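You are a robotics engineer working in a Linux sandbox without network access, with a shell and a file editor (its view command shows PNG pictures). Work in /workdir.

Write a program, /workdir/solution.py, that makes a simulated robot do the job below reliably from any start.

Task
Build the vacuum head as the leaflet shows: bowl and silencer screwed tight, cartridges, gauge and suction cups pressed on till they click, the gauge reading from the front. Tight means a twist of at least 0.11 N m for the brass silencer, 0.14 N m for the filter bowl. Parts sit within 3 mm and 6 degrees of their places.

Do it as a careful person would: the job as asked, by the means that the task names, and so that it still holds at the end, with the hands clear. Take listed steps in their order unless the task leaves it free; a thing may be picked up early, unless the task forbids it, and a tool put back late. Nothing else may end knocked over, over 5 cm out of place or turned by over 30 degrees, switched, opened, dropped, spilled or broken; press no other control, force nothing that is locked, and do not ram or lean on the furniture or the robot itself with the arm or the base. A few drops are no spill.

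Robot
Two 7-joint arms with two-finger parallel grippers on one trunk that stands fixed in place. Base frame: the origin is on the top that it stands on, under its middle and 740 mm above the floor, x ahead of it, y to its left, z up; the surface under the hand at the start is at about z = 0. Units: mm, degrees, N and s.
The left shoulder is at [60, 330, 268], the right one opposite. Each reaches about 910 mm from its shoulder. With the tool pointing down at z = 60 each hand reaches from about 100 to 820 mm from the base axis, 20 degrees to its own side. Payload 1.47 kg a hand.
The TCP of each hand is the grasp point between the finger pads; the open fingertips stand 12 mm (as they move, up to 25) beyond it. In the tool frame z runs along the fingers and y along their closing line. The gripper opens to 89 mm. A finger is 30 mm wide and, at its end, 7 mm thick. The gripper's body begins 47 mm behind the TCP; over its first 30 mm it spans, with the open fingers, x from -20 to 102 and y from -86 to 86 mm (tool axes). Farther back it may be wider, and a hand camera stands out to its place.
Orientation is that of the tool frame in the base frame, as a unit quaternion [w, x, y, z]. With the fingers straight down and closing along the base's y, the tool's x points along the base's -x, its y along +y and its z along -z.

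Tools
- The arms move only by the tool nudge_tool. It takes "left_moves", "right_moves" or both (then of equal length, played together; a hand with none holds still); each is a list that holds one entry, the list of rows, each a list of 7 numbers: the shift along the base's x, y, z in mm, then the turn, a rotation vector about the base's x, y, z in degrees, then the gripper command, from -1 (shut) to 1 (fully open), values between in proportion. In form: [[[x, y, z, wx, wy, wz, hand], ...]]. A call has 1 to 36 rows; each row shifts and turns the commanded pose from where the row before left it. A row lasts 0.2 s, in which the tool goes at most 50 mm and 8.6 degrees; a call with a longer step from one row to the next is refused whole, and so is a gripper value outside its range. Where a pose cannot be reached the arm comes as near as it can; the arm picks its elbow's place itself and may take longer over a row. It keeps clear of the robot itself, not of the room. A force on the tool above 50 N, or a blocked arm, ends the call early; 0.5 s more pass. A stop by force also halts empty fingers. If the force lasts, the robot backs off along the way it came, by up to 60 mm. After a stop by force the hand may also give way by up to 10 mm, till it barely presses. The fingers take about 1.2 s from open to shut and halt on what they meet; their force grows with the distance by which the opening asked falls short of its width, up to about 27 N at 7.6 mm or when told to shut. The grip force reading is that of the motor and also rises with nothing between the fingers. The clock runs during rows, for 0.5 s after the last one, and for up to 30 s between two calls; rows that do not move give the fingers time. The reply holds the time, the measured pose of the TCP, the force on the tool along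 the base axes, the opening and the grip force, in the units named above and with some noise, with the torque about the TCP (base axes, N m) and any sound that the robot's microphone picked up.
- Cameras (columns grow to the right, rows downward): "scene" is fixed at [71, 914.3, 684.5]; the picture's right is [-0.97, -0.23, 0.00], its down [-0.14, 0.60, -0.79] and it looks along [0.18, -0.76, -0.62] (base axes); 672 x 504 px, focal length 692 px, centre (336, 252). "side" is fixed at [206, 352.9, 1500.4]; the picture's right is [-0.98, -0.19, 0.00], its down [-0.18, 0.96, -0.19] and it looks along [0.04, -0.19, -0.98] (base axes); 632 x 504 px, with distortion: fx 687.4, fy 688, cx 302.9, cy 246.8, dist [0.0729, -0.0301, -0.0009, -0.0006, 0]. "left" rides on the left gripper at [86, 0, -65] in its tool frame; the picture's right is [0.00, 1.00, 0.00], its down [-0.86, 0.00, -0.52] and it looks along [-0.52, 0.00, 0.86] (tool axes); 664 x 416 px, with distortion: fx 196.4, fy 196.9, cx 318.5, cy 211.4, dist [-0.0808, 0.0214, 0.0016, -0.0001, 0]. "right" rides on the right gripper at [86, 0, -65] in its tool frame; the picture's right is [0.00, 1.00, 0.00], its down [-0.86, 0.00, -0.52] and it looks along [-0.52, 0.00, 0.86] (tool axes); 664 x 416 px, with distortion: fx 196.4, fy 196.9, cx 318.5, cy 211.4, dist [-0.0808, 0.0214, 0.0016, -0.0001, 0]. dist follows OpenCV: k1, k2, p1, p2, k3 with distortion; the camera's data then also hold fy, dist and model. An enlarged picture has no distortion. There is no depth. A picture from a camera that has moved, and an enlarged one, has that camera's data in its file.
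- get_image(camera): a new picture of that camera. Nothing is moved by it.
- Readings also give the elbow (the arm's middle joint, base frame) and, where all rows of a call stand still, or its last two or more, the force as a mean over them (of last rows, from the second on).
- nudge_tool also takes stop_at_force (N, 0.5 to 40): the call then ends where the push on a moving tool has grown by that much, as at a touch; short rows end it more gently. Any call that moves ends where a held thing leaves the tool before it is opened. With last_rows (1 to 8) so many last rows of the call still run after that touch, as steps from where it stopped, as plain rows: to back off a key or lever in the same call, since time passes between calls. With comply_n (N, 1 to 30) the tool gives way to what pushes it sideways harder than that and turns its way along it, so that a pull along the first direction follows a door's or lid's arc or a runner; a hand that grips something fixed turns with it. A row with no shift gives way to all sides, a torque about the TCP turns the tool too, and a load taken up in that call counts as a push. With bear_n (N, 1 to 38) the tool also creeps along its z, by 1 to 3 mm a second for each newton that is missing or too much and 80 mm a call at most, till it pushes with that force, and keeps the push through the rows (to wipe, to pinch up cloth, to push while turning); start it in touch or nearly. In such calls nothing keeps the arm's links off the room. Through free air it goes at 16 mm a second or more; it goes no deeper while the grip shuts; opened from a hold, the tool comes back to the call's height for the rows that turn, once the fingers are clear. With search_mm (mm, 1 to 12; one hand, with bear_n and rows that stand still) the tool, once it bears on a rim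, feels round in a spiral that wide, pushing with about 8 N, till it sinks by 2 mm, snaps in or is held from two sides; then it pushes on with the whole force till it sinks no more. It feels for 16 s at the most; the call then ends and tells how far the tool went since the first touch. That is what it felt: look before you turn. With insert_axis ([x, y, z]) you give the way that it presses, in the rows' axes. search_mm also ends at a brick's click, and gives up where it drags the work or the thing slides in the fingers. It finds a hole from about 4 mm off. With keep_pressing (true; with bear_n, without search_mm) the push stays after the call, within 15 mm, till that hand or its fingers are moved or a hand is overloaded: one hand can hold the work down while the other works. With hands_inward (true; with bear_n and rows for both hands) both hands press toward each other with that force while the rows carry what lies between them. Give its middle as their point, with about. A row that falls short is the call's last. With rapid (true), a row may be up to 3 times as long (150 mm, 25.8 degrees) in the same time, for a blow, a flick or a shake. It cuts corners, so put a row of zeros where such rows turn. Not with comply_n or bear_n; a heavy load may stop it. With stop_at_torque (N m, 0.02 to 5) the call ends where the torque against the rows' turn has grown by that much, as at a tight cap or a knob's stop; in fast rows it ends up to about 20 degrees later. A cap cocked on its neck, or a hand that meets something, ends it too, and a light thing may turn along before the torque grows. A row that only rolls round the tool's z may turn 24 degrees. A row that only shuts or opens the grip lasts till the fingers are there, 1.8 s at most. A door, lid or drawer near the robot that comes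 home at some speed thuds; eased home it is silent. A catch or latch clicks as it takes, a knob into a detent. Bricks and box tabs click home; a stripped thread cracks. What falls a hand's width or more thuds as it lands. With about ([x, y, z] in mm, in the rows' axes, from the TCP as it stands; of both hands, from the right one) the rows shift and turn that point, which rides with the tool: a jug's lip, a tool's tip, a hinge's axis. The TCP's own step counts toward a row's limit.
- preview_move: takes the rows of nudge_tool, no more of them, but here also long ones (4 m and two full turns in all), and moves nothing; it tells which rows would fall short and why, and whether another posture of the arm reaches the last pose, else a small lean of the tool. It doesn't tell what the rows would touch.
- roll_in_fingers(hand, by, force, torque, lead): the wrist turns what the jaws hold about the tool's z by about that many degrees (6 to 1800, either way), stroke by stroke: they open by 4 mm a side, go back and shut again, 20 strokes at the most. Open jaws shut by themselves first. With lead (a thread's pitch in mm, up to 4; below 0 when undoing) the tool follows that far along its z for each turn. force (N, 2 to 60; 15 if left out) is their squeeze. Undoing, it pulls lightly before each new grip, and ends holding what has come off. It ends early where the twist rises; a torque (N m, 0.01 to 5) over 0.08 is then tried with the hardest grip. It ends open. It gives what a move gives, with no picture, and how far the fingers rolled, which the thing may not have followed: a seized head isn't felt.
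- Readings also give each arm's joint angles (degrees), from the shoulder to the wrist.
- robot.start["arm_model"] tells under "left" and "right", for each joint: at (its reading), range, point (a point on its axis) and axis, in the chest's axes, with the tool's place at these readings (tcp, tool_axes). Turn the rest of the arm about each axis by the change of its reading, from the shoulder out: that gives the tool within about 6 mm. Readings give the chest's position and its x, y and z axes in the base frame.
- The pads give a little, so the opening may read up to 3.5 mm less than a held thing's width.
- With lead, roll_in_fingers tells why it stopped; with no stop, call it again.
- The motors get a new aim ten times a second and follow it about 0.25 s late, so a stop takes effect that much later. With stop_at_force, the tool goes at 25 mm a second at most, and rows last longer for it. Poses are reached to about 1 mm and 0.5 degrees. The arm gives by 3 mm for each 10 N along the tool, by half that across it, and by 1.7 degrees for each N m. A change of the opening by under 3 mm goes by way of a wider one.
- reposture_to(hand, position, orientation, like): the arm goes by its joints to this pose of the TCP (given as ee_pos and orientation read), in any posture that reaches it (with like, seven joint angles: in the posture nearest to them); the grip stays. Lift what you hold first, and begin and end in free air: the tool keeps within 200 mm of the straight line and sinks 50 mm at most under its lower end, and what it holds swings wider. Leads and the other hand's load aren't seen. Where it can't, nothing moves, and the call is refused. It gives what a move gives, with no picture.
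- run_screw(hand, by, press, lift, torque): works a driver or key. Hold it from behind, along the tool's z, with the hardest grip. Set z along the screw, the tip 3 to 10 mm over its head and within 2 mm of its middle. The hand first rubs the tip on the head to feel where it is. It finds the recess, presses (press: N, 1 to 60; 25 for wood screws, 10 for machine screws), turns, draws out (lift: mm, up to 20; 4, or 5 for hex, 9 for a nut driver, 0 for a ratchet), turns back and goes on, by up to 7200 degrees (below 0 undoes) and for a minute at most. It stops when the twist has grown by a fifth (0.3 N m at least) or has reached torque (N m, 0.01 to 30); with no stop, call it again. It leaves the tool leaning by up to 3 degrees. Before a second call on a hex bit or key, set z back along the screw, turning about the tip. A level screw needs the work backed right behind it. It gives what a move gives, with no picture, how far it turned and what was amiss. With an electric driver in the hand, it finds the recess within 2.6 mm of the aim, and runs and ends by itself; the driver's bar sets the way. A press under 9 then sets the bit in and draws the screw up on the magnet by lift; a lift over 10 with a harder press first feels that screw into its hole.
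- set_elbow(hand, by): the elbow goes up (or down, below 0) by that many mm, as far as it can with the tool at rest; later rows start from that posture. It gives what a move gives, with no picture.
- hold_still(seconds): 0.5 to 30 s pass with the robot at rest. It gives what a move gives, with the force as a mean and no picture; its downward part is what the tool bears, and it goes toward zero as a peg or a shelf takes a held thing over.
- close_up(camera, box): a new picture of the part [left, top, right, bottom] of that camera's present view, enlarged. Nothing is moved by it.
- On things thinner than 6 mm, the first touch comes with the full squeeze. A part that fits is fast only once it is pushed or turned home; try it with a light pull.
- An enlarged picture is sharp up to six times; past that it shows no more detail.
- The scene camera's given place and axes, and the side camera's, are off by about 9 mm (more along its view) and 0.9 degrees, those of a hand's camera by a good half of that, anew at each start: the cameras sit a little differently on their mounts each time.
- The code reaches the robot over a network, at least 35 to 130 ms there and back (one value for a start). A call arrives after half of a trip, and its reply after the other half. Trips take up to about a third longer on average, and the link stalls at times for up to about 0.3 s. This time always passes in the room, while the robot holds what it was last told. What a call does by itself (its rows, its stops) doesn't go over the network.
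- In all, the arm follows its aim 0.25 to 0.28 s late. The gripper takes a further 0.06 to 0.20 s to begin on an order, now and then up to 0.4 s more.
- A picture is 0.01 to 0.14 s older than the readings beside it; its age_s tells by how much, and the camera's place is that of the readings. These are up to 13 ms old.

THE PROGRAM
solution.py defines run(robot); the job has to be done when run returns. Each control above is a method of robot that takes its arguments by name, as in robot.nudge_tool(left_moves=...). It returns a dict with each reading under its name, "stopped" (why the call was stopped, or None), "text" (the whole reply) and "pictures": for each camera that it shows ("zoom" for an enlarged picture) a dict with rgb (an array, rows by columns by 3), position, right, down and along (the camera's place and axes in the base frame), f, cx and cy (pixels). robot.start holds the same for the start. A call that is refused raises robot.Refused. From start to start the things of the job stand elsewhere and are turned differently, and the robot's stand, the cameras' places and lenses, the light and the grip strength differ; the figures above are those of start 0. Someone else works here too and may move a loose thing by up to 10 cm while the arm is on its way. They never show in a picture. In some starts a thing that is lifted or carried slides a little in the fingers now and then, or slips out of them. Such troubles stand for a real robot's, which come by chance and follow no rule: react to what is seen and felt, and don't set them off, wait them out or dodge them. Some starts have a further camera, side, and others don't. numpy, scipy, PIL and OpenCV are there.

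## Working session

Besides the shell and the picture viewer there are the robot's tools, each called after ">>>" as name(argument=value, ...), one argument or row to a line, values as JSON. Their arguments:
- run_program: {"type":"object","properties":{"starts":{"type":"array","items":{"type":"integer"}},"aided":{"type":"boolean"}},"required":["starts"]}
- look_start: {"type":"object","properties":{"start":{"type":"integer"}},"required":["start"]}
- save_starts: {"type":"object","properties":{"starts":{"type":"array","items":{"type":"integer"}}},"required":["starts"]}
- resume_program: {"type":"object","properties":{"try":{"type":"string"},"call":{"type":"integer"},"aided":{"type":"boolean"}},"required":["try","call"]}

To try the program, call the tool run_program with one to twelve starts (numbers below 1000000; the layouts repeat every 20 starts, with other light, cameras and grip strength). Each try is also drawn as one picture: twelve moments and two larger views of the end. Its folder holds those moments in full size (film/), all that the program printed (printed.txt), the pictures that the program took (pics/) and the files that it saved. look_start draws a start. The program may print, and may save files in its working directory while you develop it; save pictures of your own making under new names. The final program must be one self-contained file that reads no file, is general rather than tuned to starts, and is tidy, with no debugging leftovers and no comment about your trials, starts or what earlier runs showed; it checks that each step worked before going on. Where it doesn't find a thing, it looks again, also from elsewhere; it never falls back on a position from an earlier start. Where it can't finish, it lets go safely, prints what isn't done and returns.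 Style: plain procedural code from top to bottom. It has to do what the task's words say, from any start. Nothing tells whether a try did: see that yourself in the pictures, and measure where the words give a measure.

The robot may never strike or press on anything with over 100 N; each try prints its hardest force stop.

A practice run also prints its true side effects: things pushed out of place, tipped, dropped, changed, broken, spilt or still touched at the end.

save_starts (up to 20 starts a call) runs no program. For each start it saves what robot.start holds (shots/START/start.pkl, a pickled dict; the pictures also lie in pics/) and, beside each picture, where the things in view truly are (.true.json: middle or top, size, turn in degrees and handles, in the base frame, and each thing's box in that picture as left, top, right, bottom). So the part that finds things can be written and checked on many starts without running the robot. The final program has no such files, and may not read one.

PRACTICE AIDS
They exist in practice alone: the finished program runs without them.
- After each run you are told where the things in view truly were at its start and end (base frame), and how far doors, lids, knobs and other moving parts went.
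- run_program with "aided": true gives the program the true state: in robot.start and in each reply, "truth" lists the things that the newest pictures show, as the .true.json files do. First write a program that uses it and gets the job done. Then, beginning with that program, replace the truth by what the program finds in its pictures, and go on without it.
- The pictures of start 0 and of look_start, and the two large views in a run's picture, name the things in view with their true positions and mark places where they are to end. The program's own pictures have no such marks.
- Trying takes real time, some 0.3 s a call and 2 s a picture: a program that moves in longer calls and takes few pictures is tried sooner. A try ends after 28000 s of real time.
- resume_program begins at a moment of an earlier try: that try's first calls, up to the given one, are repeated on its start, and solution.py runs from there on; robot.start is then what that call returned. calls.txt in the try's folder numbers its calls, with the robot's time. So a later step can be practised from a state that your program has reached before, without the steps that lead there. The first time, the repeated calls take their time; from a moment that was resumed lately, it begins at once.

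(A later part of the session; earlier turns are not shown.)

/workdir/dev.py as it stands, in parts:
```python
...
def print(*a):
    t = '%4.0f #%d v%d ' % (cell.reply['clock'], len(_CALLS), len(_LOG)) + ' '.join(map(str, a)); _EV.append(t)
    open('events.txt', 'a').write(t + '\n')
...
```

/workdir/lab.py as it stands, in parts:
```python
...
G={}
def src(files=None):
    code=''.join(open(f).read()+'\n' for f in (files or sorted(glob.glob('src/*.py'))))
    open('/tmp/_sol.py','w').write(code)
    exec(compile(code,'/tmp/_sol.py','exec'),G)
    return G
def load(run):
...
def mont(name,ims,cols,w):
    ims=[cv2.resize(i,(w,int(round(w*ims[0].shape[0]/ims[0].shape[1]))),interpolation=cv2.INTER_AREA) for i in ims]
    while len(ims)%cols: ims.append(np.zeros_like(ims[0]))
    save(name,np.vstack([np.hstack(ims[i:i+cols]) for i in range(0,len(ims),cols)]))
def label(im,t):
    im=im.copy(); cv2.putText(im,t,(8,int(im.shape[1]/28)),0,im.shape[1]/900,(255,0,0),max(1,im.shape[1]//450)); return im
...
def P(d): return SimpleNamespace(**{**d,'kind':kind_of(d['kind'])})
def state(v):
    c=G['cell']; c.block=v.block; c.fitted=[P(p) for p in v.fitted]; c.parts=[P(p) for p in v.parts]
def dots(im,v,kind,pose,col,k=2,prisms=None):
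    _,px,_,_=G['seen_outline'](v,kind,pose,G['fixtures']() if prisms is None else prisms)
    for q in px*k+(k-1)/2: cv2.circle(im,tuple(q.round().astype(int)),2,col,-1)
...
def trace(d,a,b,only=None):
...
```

```bash
cd /workdir && cat src/70_handling.py src/80_fitting.py src/90_main.py dev.py ev.sh
```

```text
# ---------------------------------------------------------------- picking and placing

HOVER = 8.0  # how far over its first touch a part is held for a last look
FRONT_DIAL = -135.0  # the needle's heading on the block when the gauge reads from the front


def same_part(fresh, part):
    """The known part among those just seen; None if it has moved."""
    for new in fresh:
        if (new.kind is part.kind and np.linalg.norm(middle_of(new) - middle_of(part)) < 8.0
                and new.pose[:3, 2] @ part.pose[:3, 2] > 0.96):
            return new
    return None


def grip_pose(part, tool, held):
    """The tool pose near this one that has the part in this grip."""
    spin = yaw_of(np.linalg.inv(part.pose) @ tool @ held)
    if part.kind is BAR or abs(part.pose[2, 2]) < 0.9:
        spin = 180.0 * round(spin / 180.0)
    return part.pose @ frame(yaw=spin) @ np.linalg.inv(held)


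def look_at_part(hand, kind, pose):
    return look(hand, apply(pose, UP * kind.height / 2), 52.0 + kind.core[0] / 2)


def descend(hand, goal, kind):
    """Brings the open fingers down round a part, ready to stop at a touch."""
    if not glide(hand, goal, 4.0, stop_at_force=6.0):
        raise Trouble("the hand touched something on its way to the %s" % kind.name)
    settle(hand, goal)


def rise(hand, by):
    glide(hand, shifted(cell.aim[hand], UP * by), 12.0)


def close_on(hand, kind, pose):
    """Shuts the fingers on the part at this pose and notes how it sits in them."""
    set_gap(hand, 0.0)
    if abs(finger_gap(hand) - kind.width) > 4.5:
        set_gap(hand, kind.width + SLACK)
        raise Trouble("the fingers did not close on the %s" % kind.name)
    held = np.linalg.inv(measured(hand)) @ pose
    held[1, 3] = 0.0
    cell.holding[hand] = SimpleNamespace(kind=kind, held=held, dial=0.0)


def pick(move):
    """Looks at the part from above, comes down round it, looks again and grips it."""
    hand, kind = move.hand, move.part.kind
    travel(hand, over(move.grasp), kind.width + SLACK)
    part = same_part(take_stock(look(hand, middle_of(move.part), 85.0)), move.part)
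    cell.parts = [other for other in cell.parts if other is not move.part]
    if part is None:
        raise Trouble("the %s is not where it was" % kind.name)
    grasp = grip_pose(part, move.grasp, move.held)
    if crowding(grasp, hand_points(kind.width + SLACK - 2.0), obstacles(but=part)) == np.inf:
        raise Trouble("there is no room for that grip on the %s" % kind.name)
    glide(hand, over(grasp), 10.0)
    descend(hand, grasp, kind)
    near = pinpointed(look_at_part(hand, kind, part.pose), part)
    cell.parts = [other for other in cell.parts if other is not part]
    if near.score < 0.6 * LIKELY or np.linalg.norm(middle_of(near) - middle_of(part)) > 5.0:
        raise Trouble("the %s has moved" % kind.name)
    grasp = grip_pose(near, grasp, move.held)
    settle(hand, grasp)
    close_on(hand, kind, grasp @ move.held)
    rise(hand, 40.0)


def has_part(hand):
    load = cell.holding[hand]
    return bool(load) and finger_gap(hand) > 0.4 * load.kind.width


def slid_pose(view, load):
    """The held part's pose as the picture shows it; it counts as slid only if that fits clearly better."""
    kind, prisms, pivot = load.kind, fixtures(), apply(load.held, UP * load.kind.hold)

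    def slid(x, y, z, angle):
        return view.tool @ frame(pivot + [x, y, z], 0.0, angle) @ frame(-pivot) @ load.held

    def roughly(start):
        _, pixels, normals, _ = seen_outline(view, kind, slid(*start))
        return edge_strength(view, pixels, normals, blur_for(view, view.tool, 1.0)).mean()

    def fitted_from(start, spread):
        pose = fit_outline(view, kind, lambda values: slid(*(start + values)), spread, prisms, (2.0, 1.0, 1.0))
        return edge_match(view, kind, pose, prisms), pose

    unmoved, pose = fitted_from(np.zeros(4), [0.3, 3.0, 0.1, 0.1])
    aside = (np.linalg.inv(view.tool) @ pose - load.held)[1, 3]
    starts = [np.array([x, aside, z, angle]) for x in np.arange(-12.0, 13.0, 2.0) for z in np.arange(-8.0, 19.0, 2.0)
              for angle in np.arange(-30.0, 31.0, 10.0)]
    score, pose = max((fitted_from(start, [1.0, 1.0, 1.0, 2.0]) for start in sorted(starts, key=roughly)[-8:]),
                      key=lambda fit: fit[0])
    load.scores = unmoved, score
    return shifted(pose, -aside * view.tool[:3, 1]) if score > max(unmoved + 0.12, LIKELY) else slid(0, 0, 0, 0)


def check_grip(hand):
    """Makes sure that the part is still in the fingers, and follows it if it has slid."""
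    load = cell.holding[hand]
    if not has_part(hand):
        raise Trouble("the %s slipped out" % load.kind.name)
    view = look_at_part(hand, load.kind, measured(hand) @ load.held)
    pose = slid_pose(view, load)
    load.held = np.linalg.inv(view.tool) @ pose
    if load.kind is GAUGE:
        load.dial = dial_heading(view, pose)


def let_go(hand):
    """Opens the fingers a little and draws the hand up."""
    load, cell.holding[hand] = cell.holding[hand], None
    set_gap(hand, max(finger_gap(hand), load.kind.width if load else 0.0) + SLACK - 2.0)
    rise(hand, 65.0)


def set_down(hand, goal):
    """Lowers the held part on to the table at this pose."""
    load = cell.holding[hand]
    travel(hand, shifted(goal @ np.linalg.inv(load.held), UP * 3 * HOVER))
    check_grip(hand)
    glide(hand, shifted(goal @ np.linalg.inv(load.held), UP * HOVER), 8.0)
    glide(hand, shifted(goal @ np.linalg.inv(load.held), UP * -4.0), 0.8, stop_at_force=3.0)
    let_go(hand)
    take_stock(look(hand, goal[:3, 3] + UP * 15.0, 85.0))


def put_aside(hand):
    """Sets the held part down on a free spot nearby, standing if the grip allows it."""
    load, prisms = cell.holding[hand], obstacles()
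    for tilt in load.kind.tilts[:2]:
        places = [(costs[hand], goal @ frame(yaw=spin))
                  for goal in resting_places(load.kind, tilt, free_spots(cell.aim[hand]))
                  for spin, _, costs in stances(load.kind, goal, load.held, prisms) if costs[hand] < np.inf]
        if places:
            return set_down(hand, min(places, key=lambda place: place[0])[1])
    raise Trouble("there is no place for the %s" % load.kind.name)


# ---------------------------------------------------------------- fitting

SEATED = 2.5  # a part counts as home when it is felt or seen within this of its seat


def seat_of(step):
    return cell.block @ frame([*step.port, step.z])


def height_over(hand, step):
    """How far the held part's foot is above its seat."""
    return (measured(hand) @ cell.holding[hand].held)[2, 3] - step.z


def lined_up(hand, step):
    """The tool pose that has the held part on its seat."""
    load = cell.holding[hand]
    spin = FRONT_DIAL - load.dial if step.kind is GAUGE else step.spin
    return seat_of(step) @ frame(yaw=spin) @ np.linalg.inv(load.held)


def bear(hand, force, rows=4, **options):
    follow(hand, [cell.aim[hand]] * rows, bear_n=force, insert_axis=[0.0, 0.0, -1.0], **options)


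def clicked():
    return "snap" in cell.heard


def insert(hand, step):
    """Lowers the held part into its seat till it meets its thread, its catch or its stop."""
    def left_to_go():
        return height_over(hand, step) - step.stop if has_part(hand) and not clicked() else 0.0

    for _ in range(3):
        check_grip(hand)
        hover = shifted(lined_up(hand, step), UP * (step.entry + HOVER))
        glide(hand, hover, 8.0)
        settle(hand, hover)
        for _ in range(2):
            if left_to_go() > 1.5:
                glide(hand, shifted(cell.aim[hand], -UP * (left_to_go() + 3.0)), 1.5, stop_at_force=5.0)
            if left_to_go() > 1.5:
                bear(hand, 10.0, search_mm=5.0)
        if left_to_go() < SEATED:
            return
        glide(hand, at_height(cell.aim[hand], hover[2, 3]), 4.0, stop_at_force=15.0)
    raise Trouble("the %s did not go in" % step.kind.name)


def press_home(hand):
    """Pushes the part, harder each time, till it clicks."""
    for force in (14.0, 19.0, 23.0, 26.0):
        if has_part(hand) and not clicked():
            bear(hand, force, 6)
    return clicked()


def face_front(hand, step):
    """Turns the seated gauge by what it lacks to read from the front."""
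    seat = seat_of(step)
    for _ in range(3):
        lack = wrap(FRONT_DIAL - dial_heading(look_at_part(hand, GAUGE, seat), seat))
        if abs(lack) < 1.5 or not has_part(hand):
            return
        turns = [seat @ frame(yaw=angle) @ np.linalg.inv(seat) for angle in np.linspace(0, lack, 2 + int(abs(lack)))]
        if not follow(hand, [turn @ cell.aim[hand] for turn in turns], stop_at_torque=0.15):
            return


def roll(hand, step, by):
    """Turns the part with the fingers; gives the angle and whether the twist rose to the step's torque."""
    command("roll_in_fingers", hand=hand, by=by, force=27.0, torque=step.torque, lead=np.sign(by) * step.lead)
    cell.aim[hand], cell.gap[hand] = measured(hand), finger_gap(hand)
    return abs(cell.reply["fingers rolled"]), "torque" in str(cell.reply["stopped"])


def screw_home(hand, step):
    """Regrips the part squarely and turns it in till it is tight twice running; backs it out if it binds early."""
    seat, start = seat_of(step), float(np.clip(height_over(hand, step), 0.0, step.stop))
    cell.holding[hand] = None
    set_gap(hand, step.kind.width + 9.0)
    outward = heading(seat[:3, 3] - cell.shoulder[hand])
    yaw = outward + np.clip(wrap(yaw_and_pitch(cell.aim[hand])[0] - outward), -80.0, 80.0)
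    square = frame(seat[:3, 3] + UP * start, yaw) @ np.linalg.inv(grip_on(step.kind, 0.0, 0.0))
    glide(hand, square, 5.0)
    settle(hand, square)
    turned, was_tight = 0.0, False
    for _ in range(int(start / step.lead) + 5):
        angle, tight = roll(hand, step, 360.0)
        turned += angle
        if tight and was_tight and angle < 45.0:
            if start - step.lead * turned / 360.0 < SEATED:
                return True
            roll(hand, step, -turned - 180.0)
            break
        was_tight = tight
    return False


def make_fast(hand, step):
    """Screws or presses the inserted part home and lets go of it; True if it was felt to be home."""
    if not has_part(hand):
        felt = clicked()
    elif step.lead:
        felt = screw_home(hand, step)
    elif step.clicks:
        felt = press_home(hand)
    else:
        if height_over(hand, step) > SEATED:
            bear(hand, 15.0, 8)
        felt = height_over(hand, step) < SEATED
    if felt and step.kind is GAUGE:
        face_front(hand, step)
    let_go(hand)
    return felt


def seen_over_seat(hand, step):
    """How far above its seat the camera shows the part; None if it is not on the seat."""
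    kind, seat, prisms = step.kind, seat_of(step) @ frame(yaw=step.spin), fixtures()
    view = look_at_part(hand, kind, shifted(seat, UP * 5.0))
    rough = max(np.arange(-2.0, step.entry + 3.0), key=lambda z: likeness(view, kind, shifted(seat, UP * z), prisms))
    pose = fit_outline(view, kind, lambda v: shifted(seat, v + UP * rough), [0.1, 0.1, 50.0], prisms, (1.5, 1.0))
    return pose[2, 3] - seat[2, 3] if likeness(view, kind, pose, prisms) > 0.7 * LIKELY else None


def take_again(hand, step, move, height):
    """Grips the part where it stands on its seat and pulls lightly; True if it comes off."""
    grasp = shifted(move.release, UP * height)
    glide(hand, over(grasp), 10.0, step.kind.width + SLACK)
    descend(hand, grasp, step.kind)
    close_on(hand, step.kind, grasp @ move.held)
    return glide(hand, shifted(grasp, UP * (step.entry + HOVER - height)), 1.5, stop_at_force=6.0)


def fit_held(hand, step, move):
    """Takes the held part to its seat and makes it fast, till both the feel and the picture say so."""
    step.spin = yaw_of(np.linalg.inv(seat_of(step)) @ move.goal)
    cell.holding[hand].dial = FRONT_DIAL - step.spin
    travel(hand, shifted(move.release, UP * (step.entry + HOVER)))
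    cell.heard, loose = "", True
    for attempt in range(4):
        if loose and has_part(hand):
            insert(hand, step)
        felt = make_fast(hand, step)
        height = seen_over_seat(hand, step)
        seen = height is not None and height < SEATED
        if felt and (seen or attempt) or seen and not (step.lead or step.clicks):
            cell.fitted.append(SimpleNamespace(kind=step.kind, pose=seat_of(step) @ frame(yaw=step.spin)))
            return
        if height is None and not felt:
            break
        loose = take_again(hand, step, move, max(height or 0.0, 0.0))
    raise Trouble("the %s is not fast on its seat" % step.kind.name)


# ---------------------------------------------------------------- the job

def leaflet_steps():
    """The parts in the leaflet's order: the seat, and how far over it a part first touches and first stops."""
    def step(kind, port, z, entry, stop=0.0, clicks=False, lead=0.0, torque=0.0):
        return SimpleNamespace(kind=kind, port=port, z=z, entry=entry, stop=stop, clicks=clicks, lead=lead,
                               torque=torque, spin=0.0)

    return ([step(ELEMENT, FILTER_PORT, 50.0, 23.0),
             step(SILENCER, SILENCER_PORT, 40.0, 10.0, 5.0, lead=1.5, torque=0.16),
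             step(BOWL, FILTER_PORT, 50.0, 36.0, 6.0, lead=2.0, torque=0.19)]
            + [step(CARTRIDGE, port, 29.0, 21.0, 7.0, clicks=True) for port in GREEN_PORTS]
            + [step(GAUGE, GAUGE_PORT, 32.0, 18.0, 7.0, clicks=True)]
            + [step(SLEEVE, post, 50.0, 70.0) for post in POSTS[::-1]]
            + [step(BAR, (0.0, y), 90.0, 30.0) for y in (135.0, -135.0)]
            + [step(CUP, post, 102.0, 18.0, 6.0, clicks=True) for post in POSTS])


def recover(hand):
    """After something went wrong: gets the hand empty, up and free to move."""
    try:
        if not has_part(hand):
            cell.holding[hand] = None
        rise(hand, max(140.0 - cell.aim[hand][2, 3], 1.0))
        if hand in cell.tangled:
            untangle(hand)
        if has_part(hand):
            put_aside(hand)
    except Trouble as trouble:
        print("while clearing up:", trouble)
        if has_part(hand):
            glide(hand, at_height(cell.aim[hand], 26.0), 3.0, stop_at_force=3.0)
        let_go(hand)


def carry_out(step):
    """Fits one part, looking again and retrying as needed."""
    last_seen = None
    for _ in range(12):
        try:
            if last_seen is not None or not known(step.kind):
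                search([step.kind], last_seen)
            move = next_move(step)
            if move is None:
                cell.parts = []
                search(KINDS)
                continue
            pick(move)
            if move.to_seat:
                fit_held(move.hand, step, move)
                return True
            set_down(move.hand, move.goal)
            last_seen = move.goal[:3, 3]
        except Trouble as trouble:
            print("retrying:", trouble)
            last_seen = measured(cell.hand)[:3, 3]
            recover(cell.hand)
    return False


def run(robot):
    connect(robot)
    steps = leaflet_steps()
    try:
        look_round()
        while steps and carry_out(steps[0]):
            steps.pop(0)
        for hand in sorted(HANDS, key=lambda hand: hand != cell.hand):
            park(hand)
    except Trouble as trouble:
        print("stopped:", trouble)
        recover(cell.hand)
    print("not done: " + ", ".join(step.kind.name for step in steps) if steps else "the vacuum head is built")




# ======== development logger (not part of the final program)
import pickle as _pickle, time as _time, sys as _sys, builtins as _b
_LOG, _CALLS, _EV = [], [], []
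def _stack():
    f, names = _sys._getframe(2), []
    while f and f.f_code.co_name not in ('run', '_run'):
        if not f.f_code.co_name.startswith(('_', '<')): names.append(f.f_code.co_name)
        f = f.f_back
    return '<'.join(names[:4])
def _plain(p): return dict(kind=p.kind.name, **{k: v for k, v in p.__dict__.items() if k != 'kind'})
def print(*a):
    t = '%4.0f #%d v%d ' % (cell.reply['clock'], len(_CALLS), len(_LOG)) + ' '.join(map(str, a)); _EV.append(t)
    open('events.txt', 'a').write(t + '\n')
class _Robot:
    def __init__(s, r): s.r, s.start, s.Refused, s.truth = r, r.start, r.Refused, None
    def __getattr__(s, name):
        def call(**kw):
            rec = dict(name=name, kw=kw, where=_stack(), nview=len(_LOG)); _CALLS.append(rec)
            r = getattr(s.r, name)(**kw)
            rec['reply'] = {k: v for k, v in r.items() if k not in ('pictures', 'arm_model')}
            if name == 'close_up': s.truth = r.get('truth')
            return r
        return call
_look = look
def look(hand, target, radius):
    v = _look(hand, target, radius)
    d = dict(v.__dict__); d['rgb'] = cv2.imencode('.png', v.rgb)[1]; d['cache'] = {}
    f = _sys._getframe(1)
    if f.f_code.co_name == 'look_at_part': f = f.f_back
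    d.update(tag=f.f_code.co_name + '<' + f.f_back.f_code.co_name, truth=cell.robot.truth, clock=cell.reply['clock'], target=target, ncall=len(_CALLS),
             parts=[_plain(p) for p in cell.parts], fitted=[_plain(p) for p in cell.fitted], block=cell.block,
             holding=cell.holding[hand] and _plain(cell.holding[hand]))
    _LOG.append(d)
    return v
_next_move = next_move
def next_move(step):
    t = _time.time(); n = len(_CALLS); m = _next_move(step)
    print('PLAN', step.kind.name, m and '%s seat=%d cost %.1f at %s grasp %s release %s' % (m.hand, m.to_seat, m.cost, middle_of(m.part).round(), np.round(yaw_and_pitch(m.grasp)), np.round(yaw_and_pitch(m.release))), 'calls', len(_CALLS) - n, '%.1fs' % (_time.time() - t))
    return m
_fit_rings = fit_rings
def fit_rings(views, block):
    b, a = _fit_rings(views, block); print('CAL', views[0].hand, b[:2, 3].round(2), round(yaw_of(b), 2), cell.mount_error[views[0].hand].round(1), round(a, 2)); return b, a
_slid_pose = slid_pose
def slid_pose(view, load):
    pose = _slid_pose(view, load); d = np.linalg.inv(view.tool @ load.held) @ pose; t = ''
    if cell.robot.truth:
        mid = apply(view.tool @ load.held, UP * load.kind.height / 2)
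        T = min(cell.robot.truth, key=lambda t: np.linalg.norm(mid - t['centre']) + 30 * (load.kind.name.split()[-1] not in t['name']))
        e = view.tool[:3, :3].T @ (T['centre'] - mid)
        if np.abs(e).max() > 1.8 or T['tilt'] > 2: t = 'TRUE off %s tilt %s' % (e.round(1), T['tilt'])
    if t or np.abs(d - np.eye(4)).max() > 1e-3:
        m = view.tool[:3, :3].T @ (apply(pose, UP * load.kind.height / 2) - apply(view.tool @ load.held, UP * load.kind.height / 2))
        print('  SLID', load.kind.name, m.round(1), 'tilt %.1f gap %.1f' % (tilt_of(d), view.gap), t)
    return pose
_make_fast = make_fast
def make_fast(hand, step):
    cell.felt = _make_fast(hand, step); return cell.felt
_seen_over_seat = seen_over_seat
def seen_over_seat(hand, step):
    h = _seen_over_seat(hand, step); print('  SEAT', step.kind.name, 'felt', cell.felt, 'height', h and round(h, 1)); return h
_set_down = set_down
def set_down(hand, goal):
    print('  SETDOWN', hand, goal[:3, 3].round(), round(tilt_of(goal))); _set_down(hand, goal)
_untangle = untangle
def untangle(hand):
    print('  UNTANGLE', hand, cell.reply[hand + '_joint angles']); _untangle(hand)
_run = run
def run(robot):
    t0 = _time.time()
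    try:
        _run(_Robot(robot))
    except Exception:
        import traceback; print(traceback.format_exc()); raise
    finally:
        keep = {k: v for k, v in cell.__dict__.items() if k in ('block', 'block_for', 'leaflet', 'mount_error', 'shoulder', 'camera_in_tool', 'table_colour')}
        _pickle.dump(dict(views=_LOG, calls=_CALLS, cell=keep, start={k: v for k, v in robot.start.items()}), open('log.pkl', 'wb'))
        _b.print('real %.0f sim %.0f retries %d |' % (_time.time() - t0, cell.reply['clock'], sum('retrying' in e for e in _EV)), _EV[-1] if _EV else '')
#!/bin/bash
# ev.sh RUN... : the unusual events of runs
for r in "$@"; do echo "== $r"; grep -v "CAL \|SEAT .* felt True height -\?[01]\.\|^ *File\|^ *[~^]" runs/$r/events.txt | awk '/PLAN/{if(p&&show)print p; p=$0; show=/seat=0|None/; next} {if(p){print p; p=""}; print}' | sed 's/ calls.*//; s/  */ /g' | cut -c1-150 | awk '{k=$0; sub(/^ ?[0-9]+ #[0-9]+ v[0-9]+ /,"",k); if(++c[k]<=2) print}' | head -${N:-24}; done
```

```bash
cd /workdir && cat lab.py; ls runs runs/* | head -80
```

```text
"""offline helpers: load src + a log"""
import pickle, glob, json, numpy as np, cv2
from types import SimpleNamespace
G={}
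def src(files=None):
    code=''.join(open(f).read()+'\n' for f in (files or sorted(glob.glob('src/*.py'))))
    open('/tmp/_sol.py','w').write(code)
    exec(compile(code,'/tmp/_sol.py','exec'),G)
    return G
def load(run):
    d=pickle.load(open(f'runs/{run}/log.pkl','rb'))
    views=[]
    for i,v in enumerate(d['views']):
        v=dict(v); v['rgb']=cv2.imdecode(v['rgb'],cv2.IMREAD_COLOR); v['cache']={}; v['index']=i
        views.append(SimpleNamespace(**v))
    class R: start=d['start']
    G['connect'](R)
    for k,x in d['cell'].items(): setattr(G['cell'],k,x)
    return views,d
def save(name,rgb): cv2.imwrite(name,rgb[...,::-1] if rgb.ndim==3 else rgb)
def mont(name,ims,cols,w):
    ims=[cv2.resize(i,(w,int(round(w*ims[0].shape[0]/ims[0].shape[1]))),interpolation=cv2.INTER_AREA) for i in ims]
    while len(ims)%cols: ims.append(np.zeros_like(ims[0]))
    save(name,np.vstack([np.hstack(ims[i:i+cols]) for i in range(0,len(ims),cols)]))
def label(im,t):
    im=im.copy(); cv2.putText(im,t,(8,int(im.shape[1]/28)),0,im.shape[1]/900,(255,0,0),max(1,im.shape[1]//450)); return im
def load008(r):
    V,d=load(r)
    for k,x in pickle.load(open('cal008.pkl','rb'))[r].items(): setattr(G['cell'],k,x)
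    return V,d
np.set_printoptions(precision=2,suppress=True,linewidth=150)
NAMES={'filter element':'ELEMENT','orange buffer sleeve':'SLEEVE','filter bowl':'BOWL','blue suction cup':'CUP','tie bar':'BAR','ejector cartridge':'CARTRIDGE','vacuum gauge':'GAUGE','brass silencer':'SILENCER'}
def overlay(v,parts,k=2,text=True):
    im=cv2.resize(v.rgb,None,fx=k,fy=k,interpolation=cv2.INTER_CUBIC)
    for p in parts:
        _,px,_,_=G['seen_outline'](v,p.kind,p.pose,G['fixtures']())
        for q in px*k+(k-1)/2: cv2.circle(im,tuple(q.round().astype(int)),1,(255,255,0),-1)
        q=G['project'](v,G['middle_of'](p))*k
        if text: cv2.putText(im,f'{p.kind.name.split()[-1]} {p.score:.2f}',(int(q[0])+20,int(q[1])-20),0,.4*k,(255,0,0),k)
    return im
def versus(p,truth):
    T=[t for t in truth if G[NAMES[t['name']]] is p.kind]
    if not T: return np.array([99.,99,99]),None
    t=min(T,key=lambda t:np.linalg.norm(G['middle_of'](p)-t['centre']))
    return G['middle_of'](p)-t['centre'],t
def kind_of(name): return [k for k in G['KINDS'] if k.name==name][0]
def P(d): return SimpleNamespace(**{**d,'kind':kind_of(d['kind'])})
def state(v):
    c=G['cell']; c.block=v.block; c.fitted=[P(p) for p in v.fitted]; c.parts=[P(p) for p in v.parts]
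def dots(im,v,kind,pose,col,k=2,prisms=None):
    _,px,_,_=G['seen_outline'](v,kind,pose,G['fixtures']() if prisms is None else prisms)
    for q in px*k+(k-1)/2: cv2.circle(im,tuple(q.round().astype(int)),2,col,-1)
def crop(im,c,w,h):
    x=int(np.clip(c[0]-w/2,0,im.shape[1]-w)); y=int(np.clip(c[1]-h/2,0,im.shape[0]-h)); return im[y:y+h,x:x+w]
def trace(d,a,b,only=None):
    for i,c in enumerate(d['calls'][a:b],a):
        r=c.get('reply')
        if r is None: print(i,c['name'],'REFUSED',c['where']); continue
        if c['name'] in('close_up','preview_move'): continue
        if only and not any(o in c['where'] for o in only): continue
        h=c['kw'].get('hand') or ('left' if 'left_moves' in c['kw'] else 'right')
        extra=[l for l in r['text'].split('\n') if not l.startswith(('left_','right_','clock','chest')) and 'joints allow' not in l and 'picture' not in l.lower()[:8]]
        opts={k:v for k,v in c['kw'].items() if not k.endswith('moves') and k not in('hand','insert_axis')}
        print(i,'%.0f'%r['clock'],c['where'].replace('follow<','')[:22],*['%s=%s'%(k[:6],np.round(v,2)) for k,v in opts.items()],np.array(r[h+'_ee_pos']),'F',np.array(r[h+'_contact_force']).round(),'gap',r[h+'_finger_gap'],' | '.join(extra)[:200])
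runs:
002_start2
003_start0
004_start0
005_start0
006_start0
007_start0
008_start11
008_start14
008_start25
008_start42
009_start0
009_start4
009_start8
009_start9
010_start1
010_start10
010_start11
010_start12
010_start13
010_start14
010_start15
010_start2
010_start3
010_start5
010_start6
010_start7

runs/002_start2:
calls.txt
film
film.png
pics
printed.txt
solution.py

runs/003_start0:
calls.txt
film
film.png
log.pkl
pics
printed.txt
solution.py

runs/004_start0:
calls.txt
film
film.png
log.pkl
pics
printed.txt
solution.py

runs/005_start0:
calls.txt
film
film.png
log.pkl
pics
printed.txt
solution.py

runs/006_start0:
calls.txt
film
film.png
log.pkl
pics
printed.txt
solution.py

runs/007_start0:
calls.txt
film
film.png
printed.txt
solution.py

runs/008_start11:
```

```bash
cd /workdir && N=30 ./ev.sh 010_start6 010_start13 && cat > /tmp/a.py <<'E'
from lab import *
src()
V,d=load('010_start6')
trace(d,132,150)
for i in range(132,150):
    c=d['calls'][i]
    if 'reply' in c and c['name']!='close_up': print(i,c['name'],c['reply'].get('left_joint angles'), c['reply'].get('left_orientation'))
E
python3 - < /tmp/a.py
```

```text
== 010_start6
 461 #134 v32 PLAN gauge left seat=1 cost 1.1 at [ 195. -182. 23.] grasp [-114. 0.] release [-82. 0.]
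 471 #140 v34 retrying: the gauge has moved
 474 #142 v34 retrying: the left arm fell short
 475 #143 v34 UNTANGLE left [32.0, 26.0, 48.1, 110.8, -23.8, 53.6, -22.3]
 488 #148 v35 PLAN gauge None
 527 #166 v41 PLAN gauge None
 948 #379 v112 not done: gauge, sleeve, sleeve, sleeve, sleeve, tie bar, tie bar, suction cup, suction cup, suction cup, suction cup
== 010_start13
 777 #309 v65 PLAN suction cup right seat=1 cost 2.2 at [ 531. -314. 21.] grasp [0. 0.] release [-0. 0.]
 797 #318 v68 SLID suction cup [-5. 1.2 -3. ] tilt 32.2 gap 38.6 TRUE off [-0.2 0.3 -4.2] tilt 0
 818 #329 v69 SEAT suction cup felt False height None
 818 #329 v69 retrying: the suction cup is not fast on its seat
 885 #374 v84 PLAN suction cup left seat=1 cost 3.3 at [ 305. -289. 21.] grasp [-4. 0.] release [-0. 0.]
 906 #383 v86 retrying: the left arm fell short
 907 #384 v86 UNTANGLE left [26.8, -10.3, 10.0, 135.2, 2.3, 53.9, 35.1]
 912 #386 v86 Traceback (most recent call last):
 fit_held(move.hand, step, move)
 travel(hand, shifted(move.release, UP * (step.entry + HOVER)))
 raise Trouble("the %s arm fell short" % hand)
<run_path>.Trouble: the left arm fell short

During handling of the above exception, another exception occurred:

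Traceback (most recent call last):
ValueError: not enough values to unpack (expected 9, got 0)
134 464 command<travel<pick [ 195.8 -180.5  123.2] F [ 0. -1.  0.] gap 53.4 
136 466 command<glide<pick [ 195.3 -181.9  123.1] F [-1.  0. -0.] gap 53.4 
137 470 command<glide<descend stop_a=6.0 [ 195.7 -181.3   53.1] F [ 0. -0. -0.] gap 53.4 
138 471 command<settle<descend [ 194.6 -182.1   52.8] F [ 1. -0. -0.] gap 53.4 
140 473 command<glide<rise [ 194.7 -182.4  123.5] F [1. 1. 0.] gap 53.4 left hand out of reach, approached as far as the arm can: row 7 (row 7: the arm would meet the other arm; short by 6.0 mm and 0.0 degrees)
141 474 command<travel<overvie [ 194.7 -182.4  123.4] F [ 0.  0. -0.] gap 88.8 left hand out of reach, approached as far as the arm can: row 2 (row 2: the arm would meet the other arm; short by 3.0 mm and 3.0 degrees)
142 475 command<glide<rise [ 194.7 -182.4  123.3] F [ 0.  1. -1.] gap 88.8 left hand out of reach, approached as far as the arm can: row 1 (row 1: the arm would meet the other arm; short by 9.0 mm and 0.0 degrees)
143 475 command<glide<untangle [ 194.7 -182.4  123.3] F [-0.  0. -0.] gap 88.8 left hand out of reach, approached as far as the arm can: row 1 (row 1: the arm would meet the other arm; short by 19.0 mm and 0.0 degrees)
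144 479 command<untangle<untan positi=[209.9  589.91 350.  ] orient=[0.   0.87 0.5  0.  ] like=[-60. -35.   0. 130.   0.  85.   0.] [211.3 589.8 349.7] F [-0.  0.  0.] gap 88.8 
145 486 command<travel<overvie [ 192.4 -182.   340.5] F [-0.  0.  0.] gap 88.8 
146 488 command<lift_elbow<tra by=300.0 [ 191.7 -182.3  339.9] F [ 0. -0.  0.] gap 88.8 left hand out of reach, approached as far as the arm can: row 1
148 492 command<travel<overvie [336.7 -18.8 341.8] F [-0. -0.  1.] gap 88.8 
132 preview_move None None
133 preview_move None None
134 nudge_tool [31.3, 25.9, 48.5, 111.2, -24.0, 53.5, -22.0] [0.0, -0.547, 0.837, 0.0]
136 nudge_tool [31.5, 26.0, 48.5, 110.9, -24.0, 53.6, -21.8] [-0.001, -0.548, 0.836, -0.001]
137 nudge_tool [35.8, 33.4, 42.5, 112.9, -31.2, 45.8, -17.7] [0.0, -0.545, 0.838, 0.001]
138 nudge_tool [36.0, 33.4, 42.5, 112.8, -31.2, 45.8, -17.6] [0.0, -0.545, 0.838, 0.001]
140 nudge_tool [31.9, 26.0, 48.1, 110.8, -23.8, 53.6, -22.3] [-0.001, -0.545, 0.838, -0.001]
141 nudge_tool [32.0, 26.0, 48.1, 110.8, -23.8, 53.6, -22.3] [0.0, -0.545, 0.838, 0.0]
142 nudge_tool [32.0, 26.0, 48.1, 110.8, -23.8, 53.6, -22.3] [0.0, -0.545, 0.838, 0.0]
143 nudge_tool [32.0, 26.0, 48.1, 110.8, -23.8, 53.6, -22.3] [0.0, -0.545, 0.838, 0.0]
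144 reposture_to [-57.9, -34.3, -1.2, 127.7, -0.9, 86.7, 1.1] [-0.001, 0.867, 0.499, -0.002]
145 nudge_tool [-45.6, -50.1, 79.6, 82.5, 50.7, 102.4, 103.6] [0.003, 0.866, 0.499, 0.001]
146 set_elbow [-54.9, -17.6, 120.1, 85.7, 15.1, 85.3, 125.1] [0.001, 0.866, 0.499, 0.001]
148 nudge_tool [-56.3, 16.9, 117.6, 105.3, -15.3, 82.8, 148.1] [0.002, 0.744, 0.668, 0.002]
```

```bash
cd /workdir && cat > /tmp/a.py <<'E'
from lab import *
src()
V,d=load('010_start13')
trace(d,372,386)
for i in range(372,386):
    c=d['calls'][i]
    if 'reply' in c and c['name'] not in('close_up','preview_move'): print(i,c['name'],c['reply'].get('left_joint angles'), c['reply'].get('left_elbow'),c['reply'].get('right_joint angles'), c['reply'].get('right_elbow'),c['reply'].get('right_ee_pos'))
    if c['name']=='preview_move': print(i, c['reply']['text'][:300])
V,d=load('010_start6')
for i in (134,140):
    c=d['calls'][i];print(i,c['name'],c['reply'].get('left_joint angles'), c['reply'].get('left_elbow'),c['reply'].get('right_joint angles'), c['reply'].get('right_elbow'),c['reply'].get('right_ee_pos'))
import glob,collections
C=collections.Counter()
for r in sorted(glob.glob('runs/010*')+glob.glob('runs/009*')):
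    d=pickle.load(open(r+'/log.pkl','rb'))
    for c in d['calls']:
        t=c.get('reply',{}).get('text','')
        import re
        for m in set(re.findall(r'row \d+: ([a-z \']+)',t)): C[(c['name'],m)]+=1
print(C)
E
python3 - < /tmp/a.py
```

```text
374 892 command<travel<pick [ 307.1 -292.   108.1] F [-1.  0.  0.] gap 54.8 
376 893 command<glide<pick [ 305.4 -286.8  112.1] F [-0.  0.  1.] gap 54.8 
377 897 command<glide<descend stop_a=6.0 [ 305.4 -286.8   43.1] F [0. 0. 0.] gap 54.8 
378 898 command<settle<descend [ 304.9 -287.7   44.1] F [ 0. -1. -0.] gap 54.8 
380 900 command<set_gap<close_ [ 305.2 -288.    44.3] F [ 0. -1.  1.] gap 40.2 
381 901 command<glide<rise [ 305.2 -285.8   82.2] F [ 1.  0. -1.] gap 40.2 
382 906 command<travel<fit_hel [382.7  85.3 187. ] F [-6.  2. 27.] gap 40.2 
383 907 command<glide<rise [382.8  85.  186.8] F [-4.  2. 25.] gap 40.2 
384 910 command<glide<untangle [381.8  88.8 334.6] F [ 0. -0.  0.] gap 40.2 
385 912 command<untangle<untan positi=[210.1  589.61 350.  ] orient=[0.   0.87 0.5  0.  ] like=[-60. -35.   0. 130.   0.  85.   0.] [209.7 589.6 350.2] F [ 1. -0.  0.] gap 40.2 
372 every row is in reach
373 every row is in reach
374 nudge_tool [56.2, 48.8, 19.9, 67.4, -16.4, 66.5, 72.7] [184.1, 110.5, 422.6] [-174.9, 57.3, 129.2, 145.5, -41.0, 82.1, 38.7] [-162.7, -391.3, 454.1] [211.0, -590.4, 215.6]
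376 nudge_tool [55.4, 46.7, 20.2, 70.4, -16.1, 65.2, 72.8] [184.3, 115.1, 432.1] [-174.9, 57.3, 129.2, 145.4, -41.0, 82.1, 38.6] [-162.7, -391.3, 454.1] [211.0, -590.3, 215.6]
377 nudge_tool [55.9, 51.8, 18.7, 73.2, -17.3, 57.4, 73.6] [191.7, 106.3, 414.3] [-174.9, 57.3, 129.2, 145.5, -41.0, 82.1, 38.7] [-162.7, -391.3, 454.1] [211.0, -590.3, 215.6]
378 nudge_tool [56.0, 51.9, 18.7, 72.8, -17.3, 57.6, 73.6] [193.3, 102.8, 409.0] [-174.9, 57.3, 129.2, 145.5, -41.0, 82.1, 38.7] [-162.7, -391.3, 454.1] [211.0, -590.3, 215.6]
380 nudge_tool [55.9, 52.1, 18.8, 72.5, -17.1, 57.9, 73.3] [191.5, 101.9, 411.2] [-174.9, 57.3, 129.2, 145.5, -41.0, 82.1, 38.7] [-162.7, -391.3, 454.1] [211.0, -590.3, 215.6]
381 nudge_tool [55.5, 48.7, 19.4, 72.1, -16.0, 61.8, 72.7] [190.0, 111.6, 425.5] [-174.9, 57.3, 129.2, 145.4, -41.0, 82.1, 38.7] [-162.7, -391.3, 454.1] [211.0, -590.3, 215.6]
382 nudge_tool [26.8, -10.3, 10.0, 135.2, 2.4, 54.0, 35.0] [52.1, 324.9, 565.7] [-174.9, 57.3, 129.2, 145.4, -41.0, 82.1, 38.7] [-162.7, -391.3, 454.1] [210.9, -590.4, 215.6]
383 nudge_tool [26.8, -10.3, 10.0, 135.2, 2.3, 53.9, 35.1] [54.4, 320.2, 564.0] [-174.8, 57.3, 129.2, 145.4, -41.0, 82.1, 38.7] [-162.7, -391.3, 454.1] [211.0, -590.3, 215.6]
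384 nudge_tool [25.9, -15.0, 9.3, 114.8, 2.8, 80.1, 34.2] [34.1, 333.0, 565.0] [-174.8, 57.3, 129.2, 145.4, -41.0, 82.1, 38.7] [-162.7, -391.3, 454.1] [211.0, -590.3, 215.6]
385 reposture_to [-58.1, -34.4, -1.3, 127.7, -0.8, 86.8, 1.1] [-8.6, 226.5, 539.6] [-174.8, 57.3, 129.2, 145.5, -41.0, 82.1, 38.7] [-162.7, -391.3, 454.1] [211.1, -590.2, 215.6]
134 nudge_tool [31.3, 25.9, 48.5, 111.2, -24.0, 53.5, -22.0] [174.4, 216.2, 515.7] [-40.3, -35.4, -17.1, 149.2, -10.8, 65.1, 10.4] [-50.0, -259.0, 535.0] [211.8, -588.4, 215.4]
140 nudge_tool [31.9, 26.0, 48.1, 110.8, -23.8, 53.6, -22.3] [173.2, 212.7, 514.3] [-40.2, -35.4, -17.0, 149.2, -10.8, 65.1, 10.4] [-50.0, -259.0, 535.0] [211.9, -588.3, 215.4]
Counter({('preview_move', 'the arm would meet the other arm'): 130, ('preview_move', 'joint '): 14, ('nudge_tool', 'joint '): 11, ('nudge_tool', 'the arm would meet the other arm'): 4})
```

```bash
cd /workdir && nproc && free -g | head -2
cat > /tmp/a.py <<'E'
from lab import *
src()
import collections
V,d=load('010_start13')
print(V[67].truth[0])
for v in V[65:69]:
    print(v.index,v.tag,v.clock,[ (t['centre'],t['tilt']) for t in v.truth if 'cup' in t['name']], v.tool[:3,3], v.gap)
trace(d,309,329)
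V,d=load('010_start2')
for v in V[29:33]:
    print(v.index,v.tag,v.clock,[ (t['centre'],t['tilt']) for t in v.truth if 'cart' in t['name']], v.tool[:3,3], v.gap)
trace(d,V[29].ncall-2,V[32].ncall+2)
E
python3 - < /tmp/a.py
```

```text
2
               total        used        free      shared  buff/cache   available
Mem:               3           0           3           0           0           3
{'name': 'filter element', 'centre': [448.0, -5.0, 68.0], 'size': [24.0, 24.0, 36.0], 'yaw': -108.0, 'tilt': 0, 'foot_top_z': [50.0, 86.0]}
65 pick<carry_out 782.8 [([304.0, -289.0, 21.0], 0), ([455.0, 85.0, 124.0], 0), ([531.0, -313.0, 21.0], 0), ([551.0, -393.0, 21.0], 0)] [ 530.6 -313.6  113.9] 54.3
66 pick<carry_out 788.0 [([304.0, -289.0, 21.0], 0), ([455.0, 85.0, 124.0], 0), ([531.0, -313.0, 21.0], 0), ([551.0, -393.0, 21.0], 0)] [ 531.7 -313.5   42.8] 54.3
67 check_grip<insert 797.1 [([304.0, -289.0, 21.0], 0), ([455.0, 85.0, 124.0], 0), ([381.0, 84.0, 154.0], 0), ([551.0, -393.0, 21.0], 0)] [381.9  83.9 171.9] 38.6
68 seen_over_seat<seen_over_seat 818.0 [([304.0, -289.0, 21.0], 0), ([455.0, 85.0, 124.0], 0), ([397.0, 93.0, 124.0], 2), ([551.0, -393.0, 21.0], 0)] [381.8  85.6 194.3] 52.6
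309 783 command<travel<pick [ 530.6 -313.6  113.9] F [ 0.  1. -0.] gap 54.3 
311 784 command<glide<pick [ 530.7 -313.6  113.9] F [ 1.  0. -1.] gap 54.3 
312 788 command<glide<descend stop_a=6.0 [ 531.7 -313.5   42.8] F [-0. -1.  1.] gap 54.3 
314 790 command<set_gap<close_ [ 531.7 -313.6   43.1] F [-0.  0.  1.] gap 39.5 
315 791 command<glide<rise [ 531.8 -313.7   84. ] F [ 0.  0. -0.] gap 39.5 
316 797 command<travel<fit_hel [381.9  83.9 171.9] F [-1. -0.  1.] gap 38.6 
318 800 command<glide<insert [376.   85.1 170. ] F [-1.  0. -0.] gap 38.6 
319 801 command<settle<insert [376.   85.3 168.5] F [-0.  0. -0.] gap 38.6 
320 804 command<glide<insert stop_a=5.0 [377.9  85.6 153.9] F [2. 0. 0.] gap 38.6 stopped in row 12 (right hand): the force on the tool changed by as much as was asked; the commanded pose now lies on the row's line, as far along as the tool got
321 808 command<bear<insert bear_n=10.0 search=5.0 [381.7  86.5 146.7] F [ 1. -0.  1.] gap 38.6 the right tool went since the first touch: [2.9, 0.3, -5.6] | stopped in row 4 (right hand): it sank and bears again, or is held from two sides; the commanded pose is now the measured one
322 809 command<bear<press_hom bear_n=14.0 [382.8  87.8 146.3] F [-1. -3. 13.] gap 38.6 
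323 811 command<bear<press_hom bear_n=19.0 [383.4  89.1 145.8] F [-1. -5. 20.] gap 38.6 
324 813 command<bear<press_hom bear_n=23.0 [383.4  90.1 145.5] F [-1. -2. 20.] gap 38.6 
325 814 command<bear<press_hom bear_n=26.0 [383.8  91.2 145.1] F [-0. -3. 26.] gap 38.6 
326 816 command<set_gap<let_go [383.7  91.2 145. ] F [-0.  0. -0.] gap 52.6 
327 818 command<glide<rise [381.8  85.6 194.3] F [-0.  0.  1.] gap 52.6 
29 pick<carry_out 493.6 [([240.0, 362.0, 26.0], 0), ([336.0, 318.0, 51.0], 2)] [240.2 359.3 123.6] 34.2
30 pick<carry_out 499.2 [([240.0, 362.0, 26.0], 0), ([336.0, 318.0, 51.0], 2)] [239.5 357.9  53.3] 34.2
31 check_grip<insert 507.1 [([338.0, 256.0, 84.0], 1), ([336.0, 318.0, 51.0], 2)] [336.9 250.2 113.1] 20.9
32 seen_over_seat<seen_over_seat 528.4 [([336.0, 253.0, 56.0], 2), ([336.0, 318.0, 51.0], 2)] [330.7 232.8 124.1] 32.5
142 494 command<travel<pick [240.2 359.3 123.6] F [-0.  0. -0.] gap 34.2 
144 495 command<glide<pick [239.6 356.8 123.4] F [ 1. -1. -0.] gap 34.2 
145 499 command<glide<descend stop_a=6.0 [239.5 357.9  53.3] F [ 1. -2.  0.] gap 34.2 
147 500 command<settle<pick [239.3 355.9  53.7] F [ 0.  1. -1.] gap 34.2 
148 501 command<settle<pick [238.3 356.8  55. ] F [ 0.  0. -1.] gap 34.2 
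149 502 command<set_gap<close_ [239.  356.3  54.8] F [0. 0. 0.] gap 20.9 
150 504 command<glide<rise [237.7 356.3  94.9] F [-0. -0. -0.] gap 20.9 
151 507 command<travel<fit_hel [336.9 250.2 113.1] F [ 0. -0.  0.] gap 20.9 
153 509 command<glide<insert [330.9 226.7 111.9] F [ 1. -1.  0.] gap 20.9 
154 510 command<settle<insert [330.2 228.  112.9] F [-0. -1. -1.] gap 20.9 
155 514 command<glide<insert stop_a=5.0 [329.6 229.1  96.4] F [-1.  2.  1.] gap 20.9 stopped in row 16 (right hand): the force on the tool changed by as much as was asked; the commanded pose now lies on the row's line, as far along as the tool got
156 518 command<bear<insert bear_n=10.0 search=5.0 [330.5 232.   87.4] F [0. 2. 2.] gap 20.9 the right tool went since the first touch: [0.5, 2.1, -8.4] | stopped in row 4 (right hand): it sank and bears again, or is held from two sides; the commanded pose is now the measured one
157 520 command<bear<press_hom bear_n=14.0 [330.6 231.7  86.4] F [-2. -6. 13.] gap 20.9 
158 521 command<bear<press_hom bear_n=19.0 [331.  233.1  85.7] F [-2. -5. 17.] gap 20.9 
159 523 command<bear<press_hom bear_n=23.0 [331.6 236.   84. ] F [-1. -1. 19.] gap 20.9 
160 525 command<bear<press_hom bear_n=26.0 [332.  238.7  79.1] F [-2.  0. 25.] gap 20.9 
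161 527 command<set_gap<let_go [332.  238.6  78.8] F [0. 0. 0.] gap 32.5 
162 528 command<glide<rise [330.7 232.8 124.1] F [ 0.  1. -0.] gap 32.5 
164 530 command<glide<take_aga [336.7 250.4 177.2] F [ 0. -0.  0.] gap 34.4 
165 534 command<glide<descend stop_a=6.0 [334.7 250.1 104.1] F [ 0. -0.  0.] gap 34.4 
```

```bash
cd /workdir && cat > /tmp/a.py <<'E'
from lab import *
src()
ims=[]
for run,i in (('010_start13',66),('010_start13',67),('010_start2',30),('010_start2',31),('010_start11',41),('010_start12',55)):
    V,d=load(run); v=V[i]; state(v)
    im=cv2.resize(v.rgb,None,fx=2,fy=2)
    print(run,i,v.tag,v.rgb.shape,np.round(G['yaw_and_pitch'](v.tool)))
    if v.holding:
        h=P(v.holding); pose=v.tool@h.held
        dots(im,v,h.kind,pose,(255,0,0))
    ims.append(label(im,f'{run} {i}'))
mont('/tmp/m.png',ims,2,800)
E
rm -f /tmp/m.png; python3 - < /tmp/a.py
```

```text
010_start13 66 pick<carry_out (415, 664, 3) [-0. -0.]
010_start13 67 check_grip<insert (415, 664, 3) [-0. -0.]
010_start2 30 pick<carry_out (415, 664, 3) [75. 15.]
010_start2 31 check_grip<insert (415, 664, 3) [75. 15.]
010_start11 41 check_grip<insert (415, 664, 3) [88.  0.]
010_start12 55 check_grip<insert (415, 664, 3) [0. 0.]
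```

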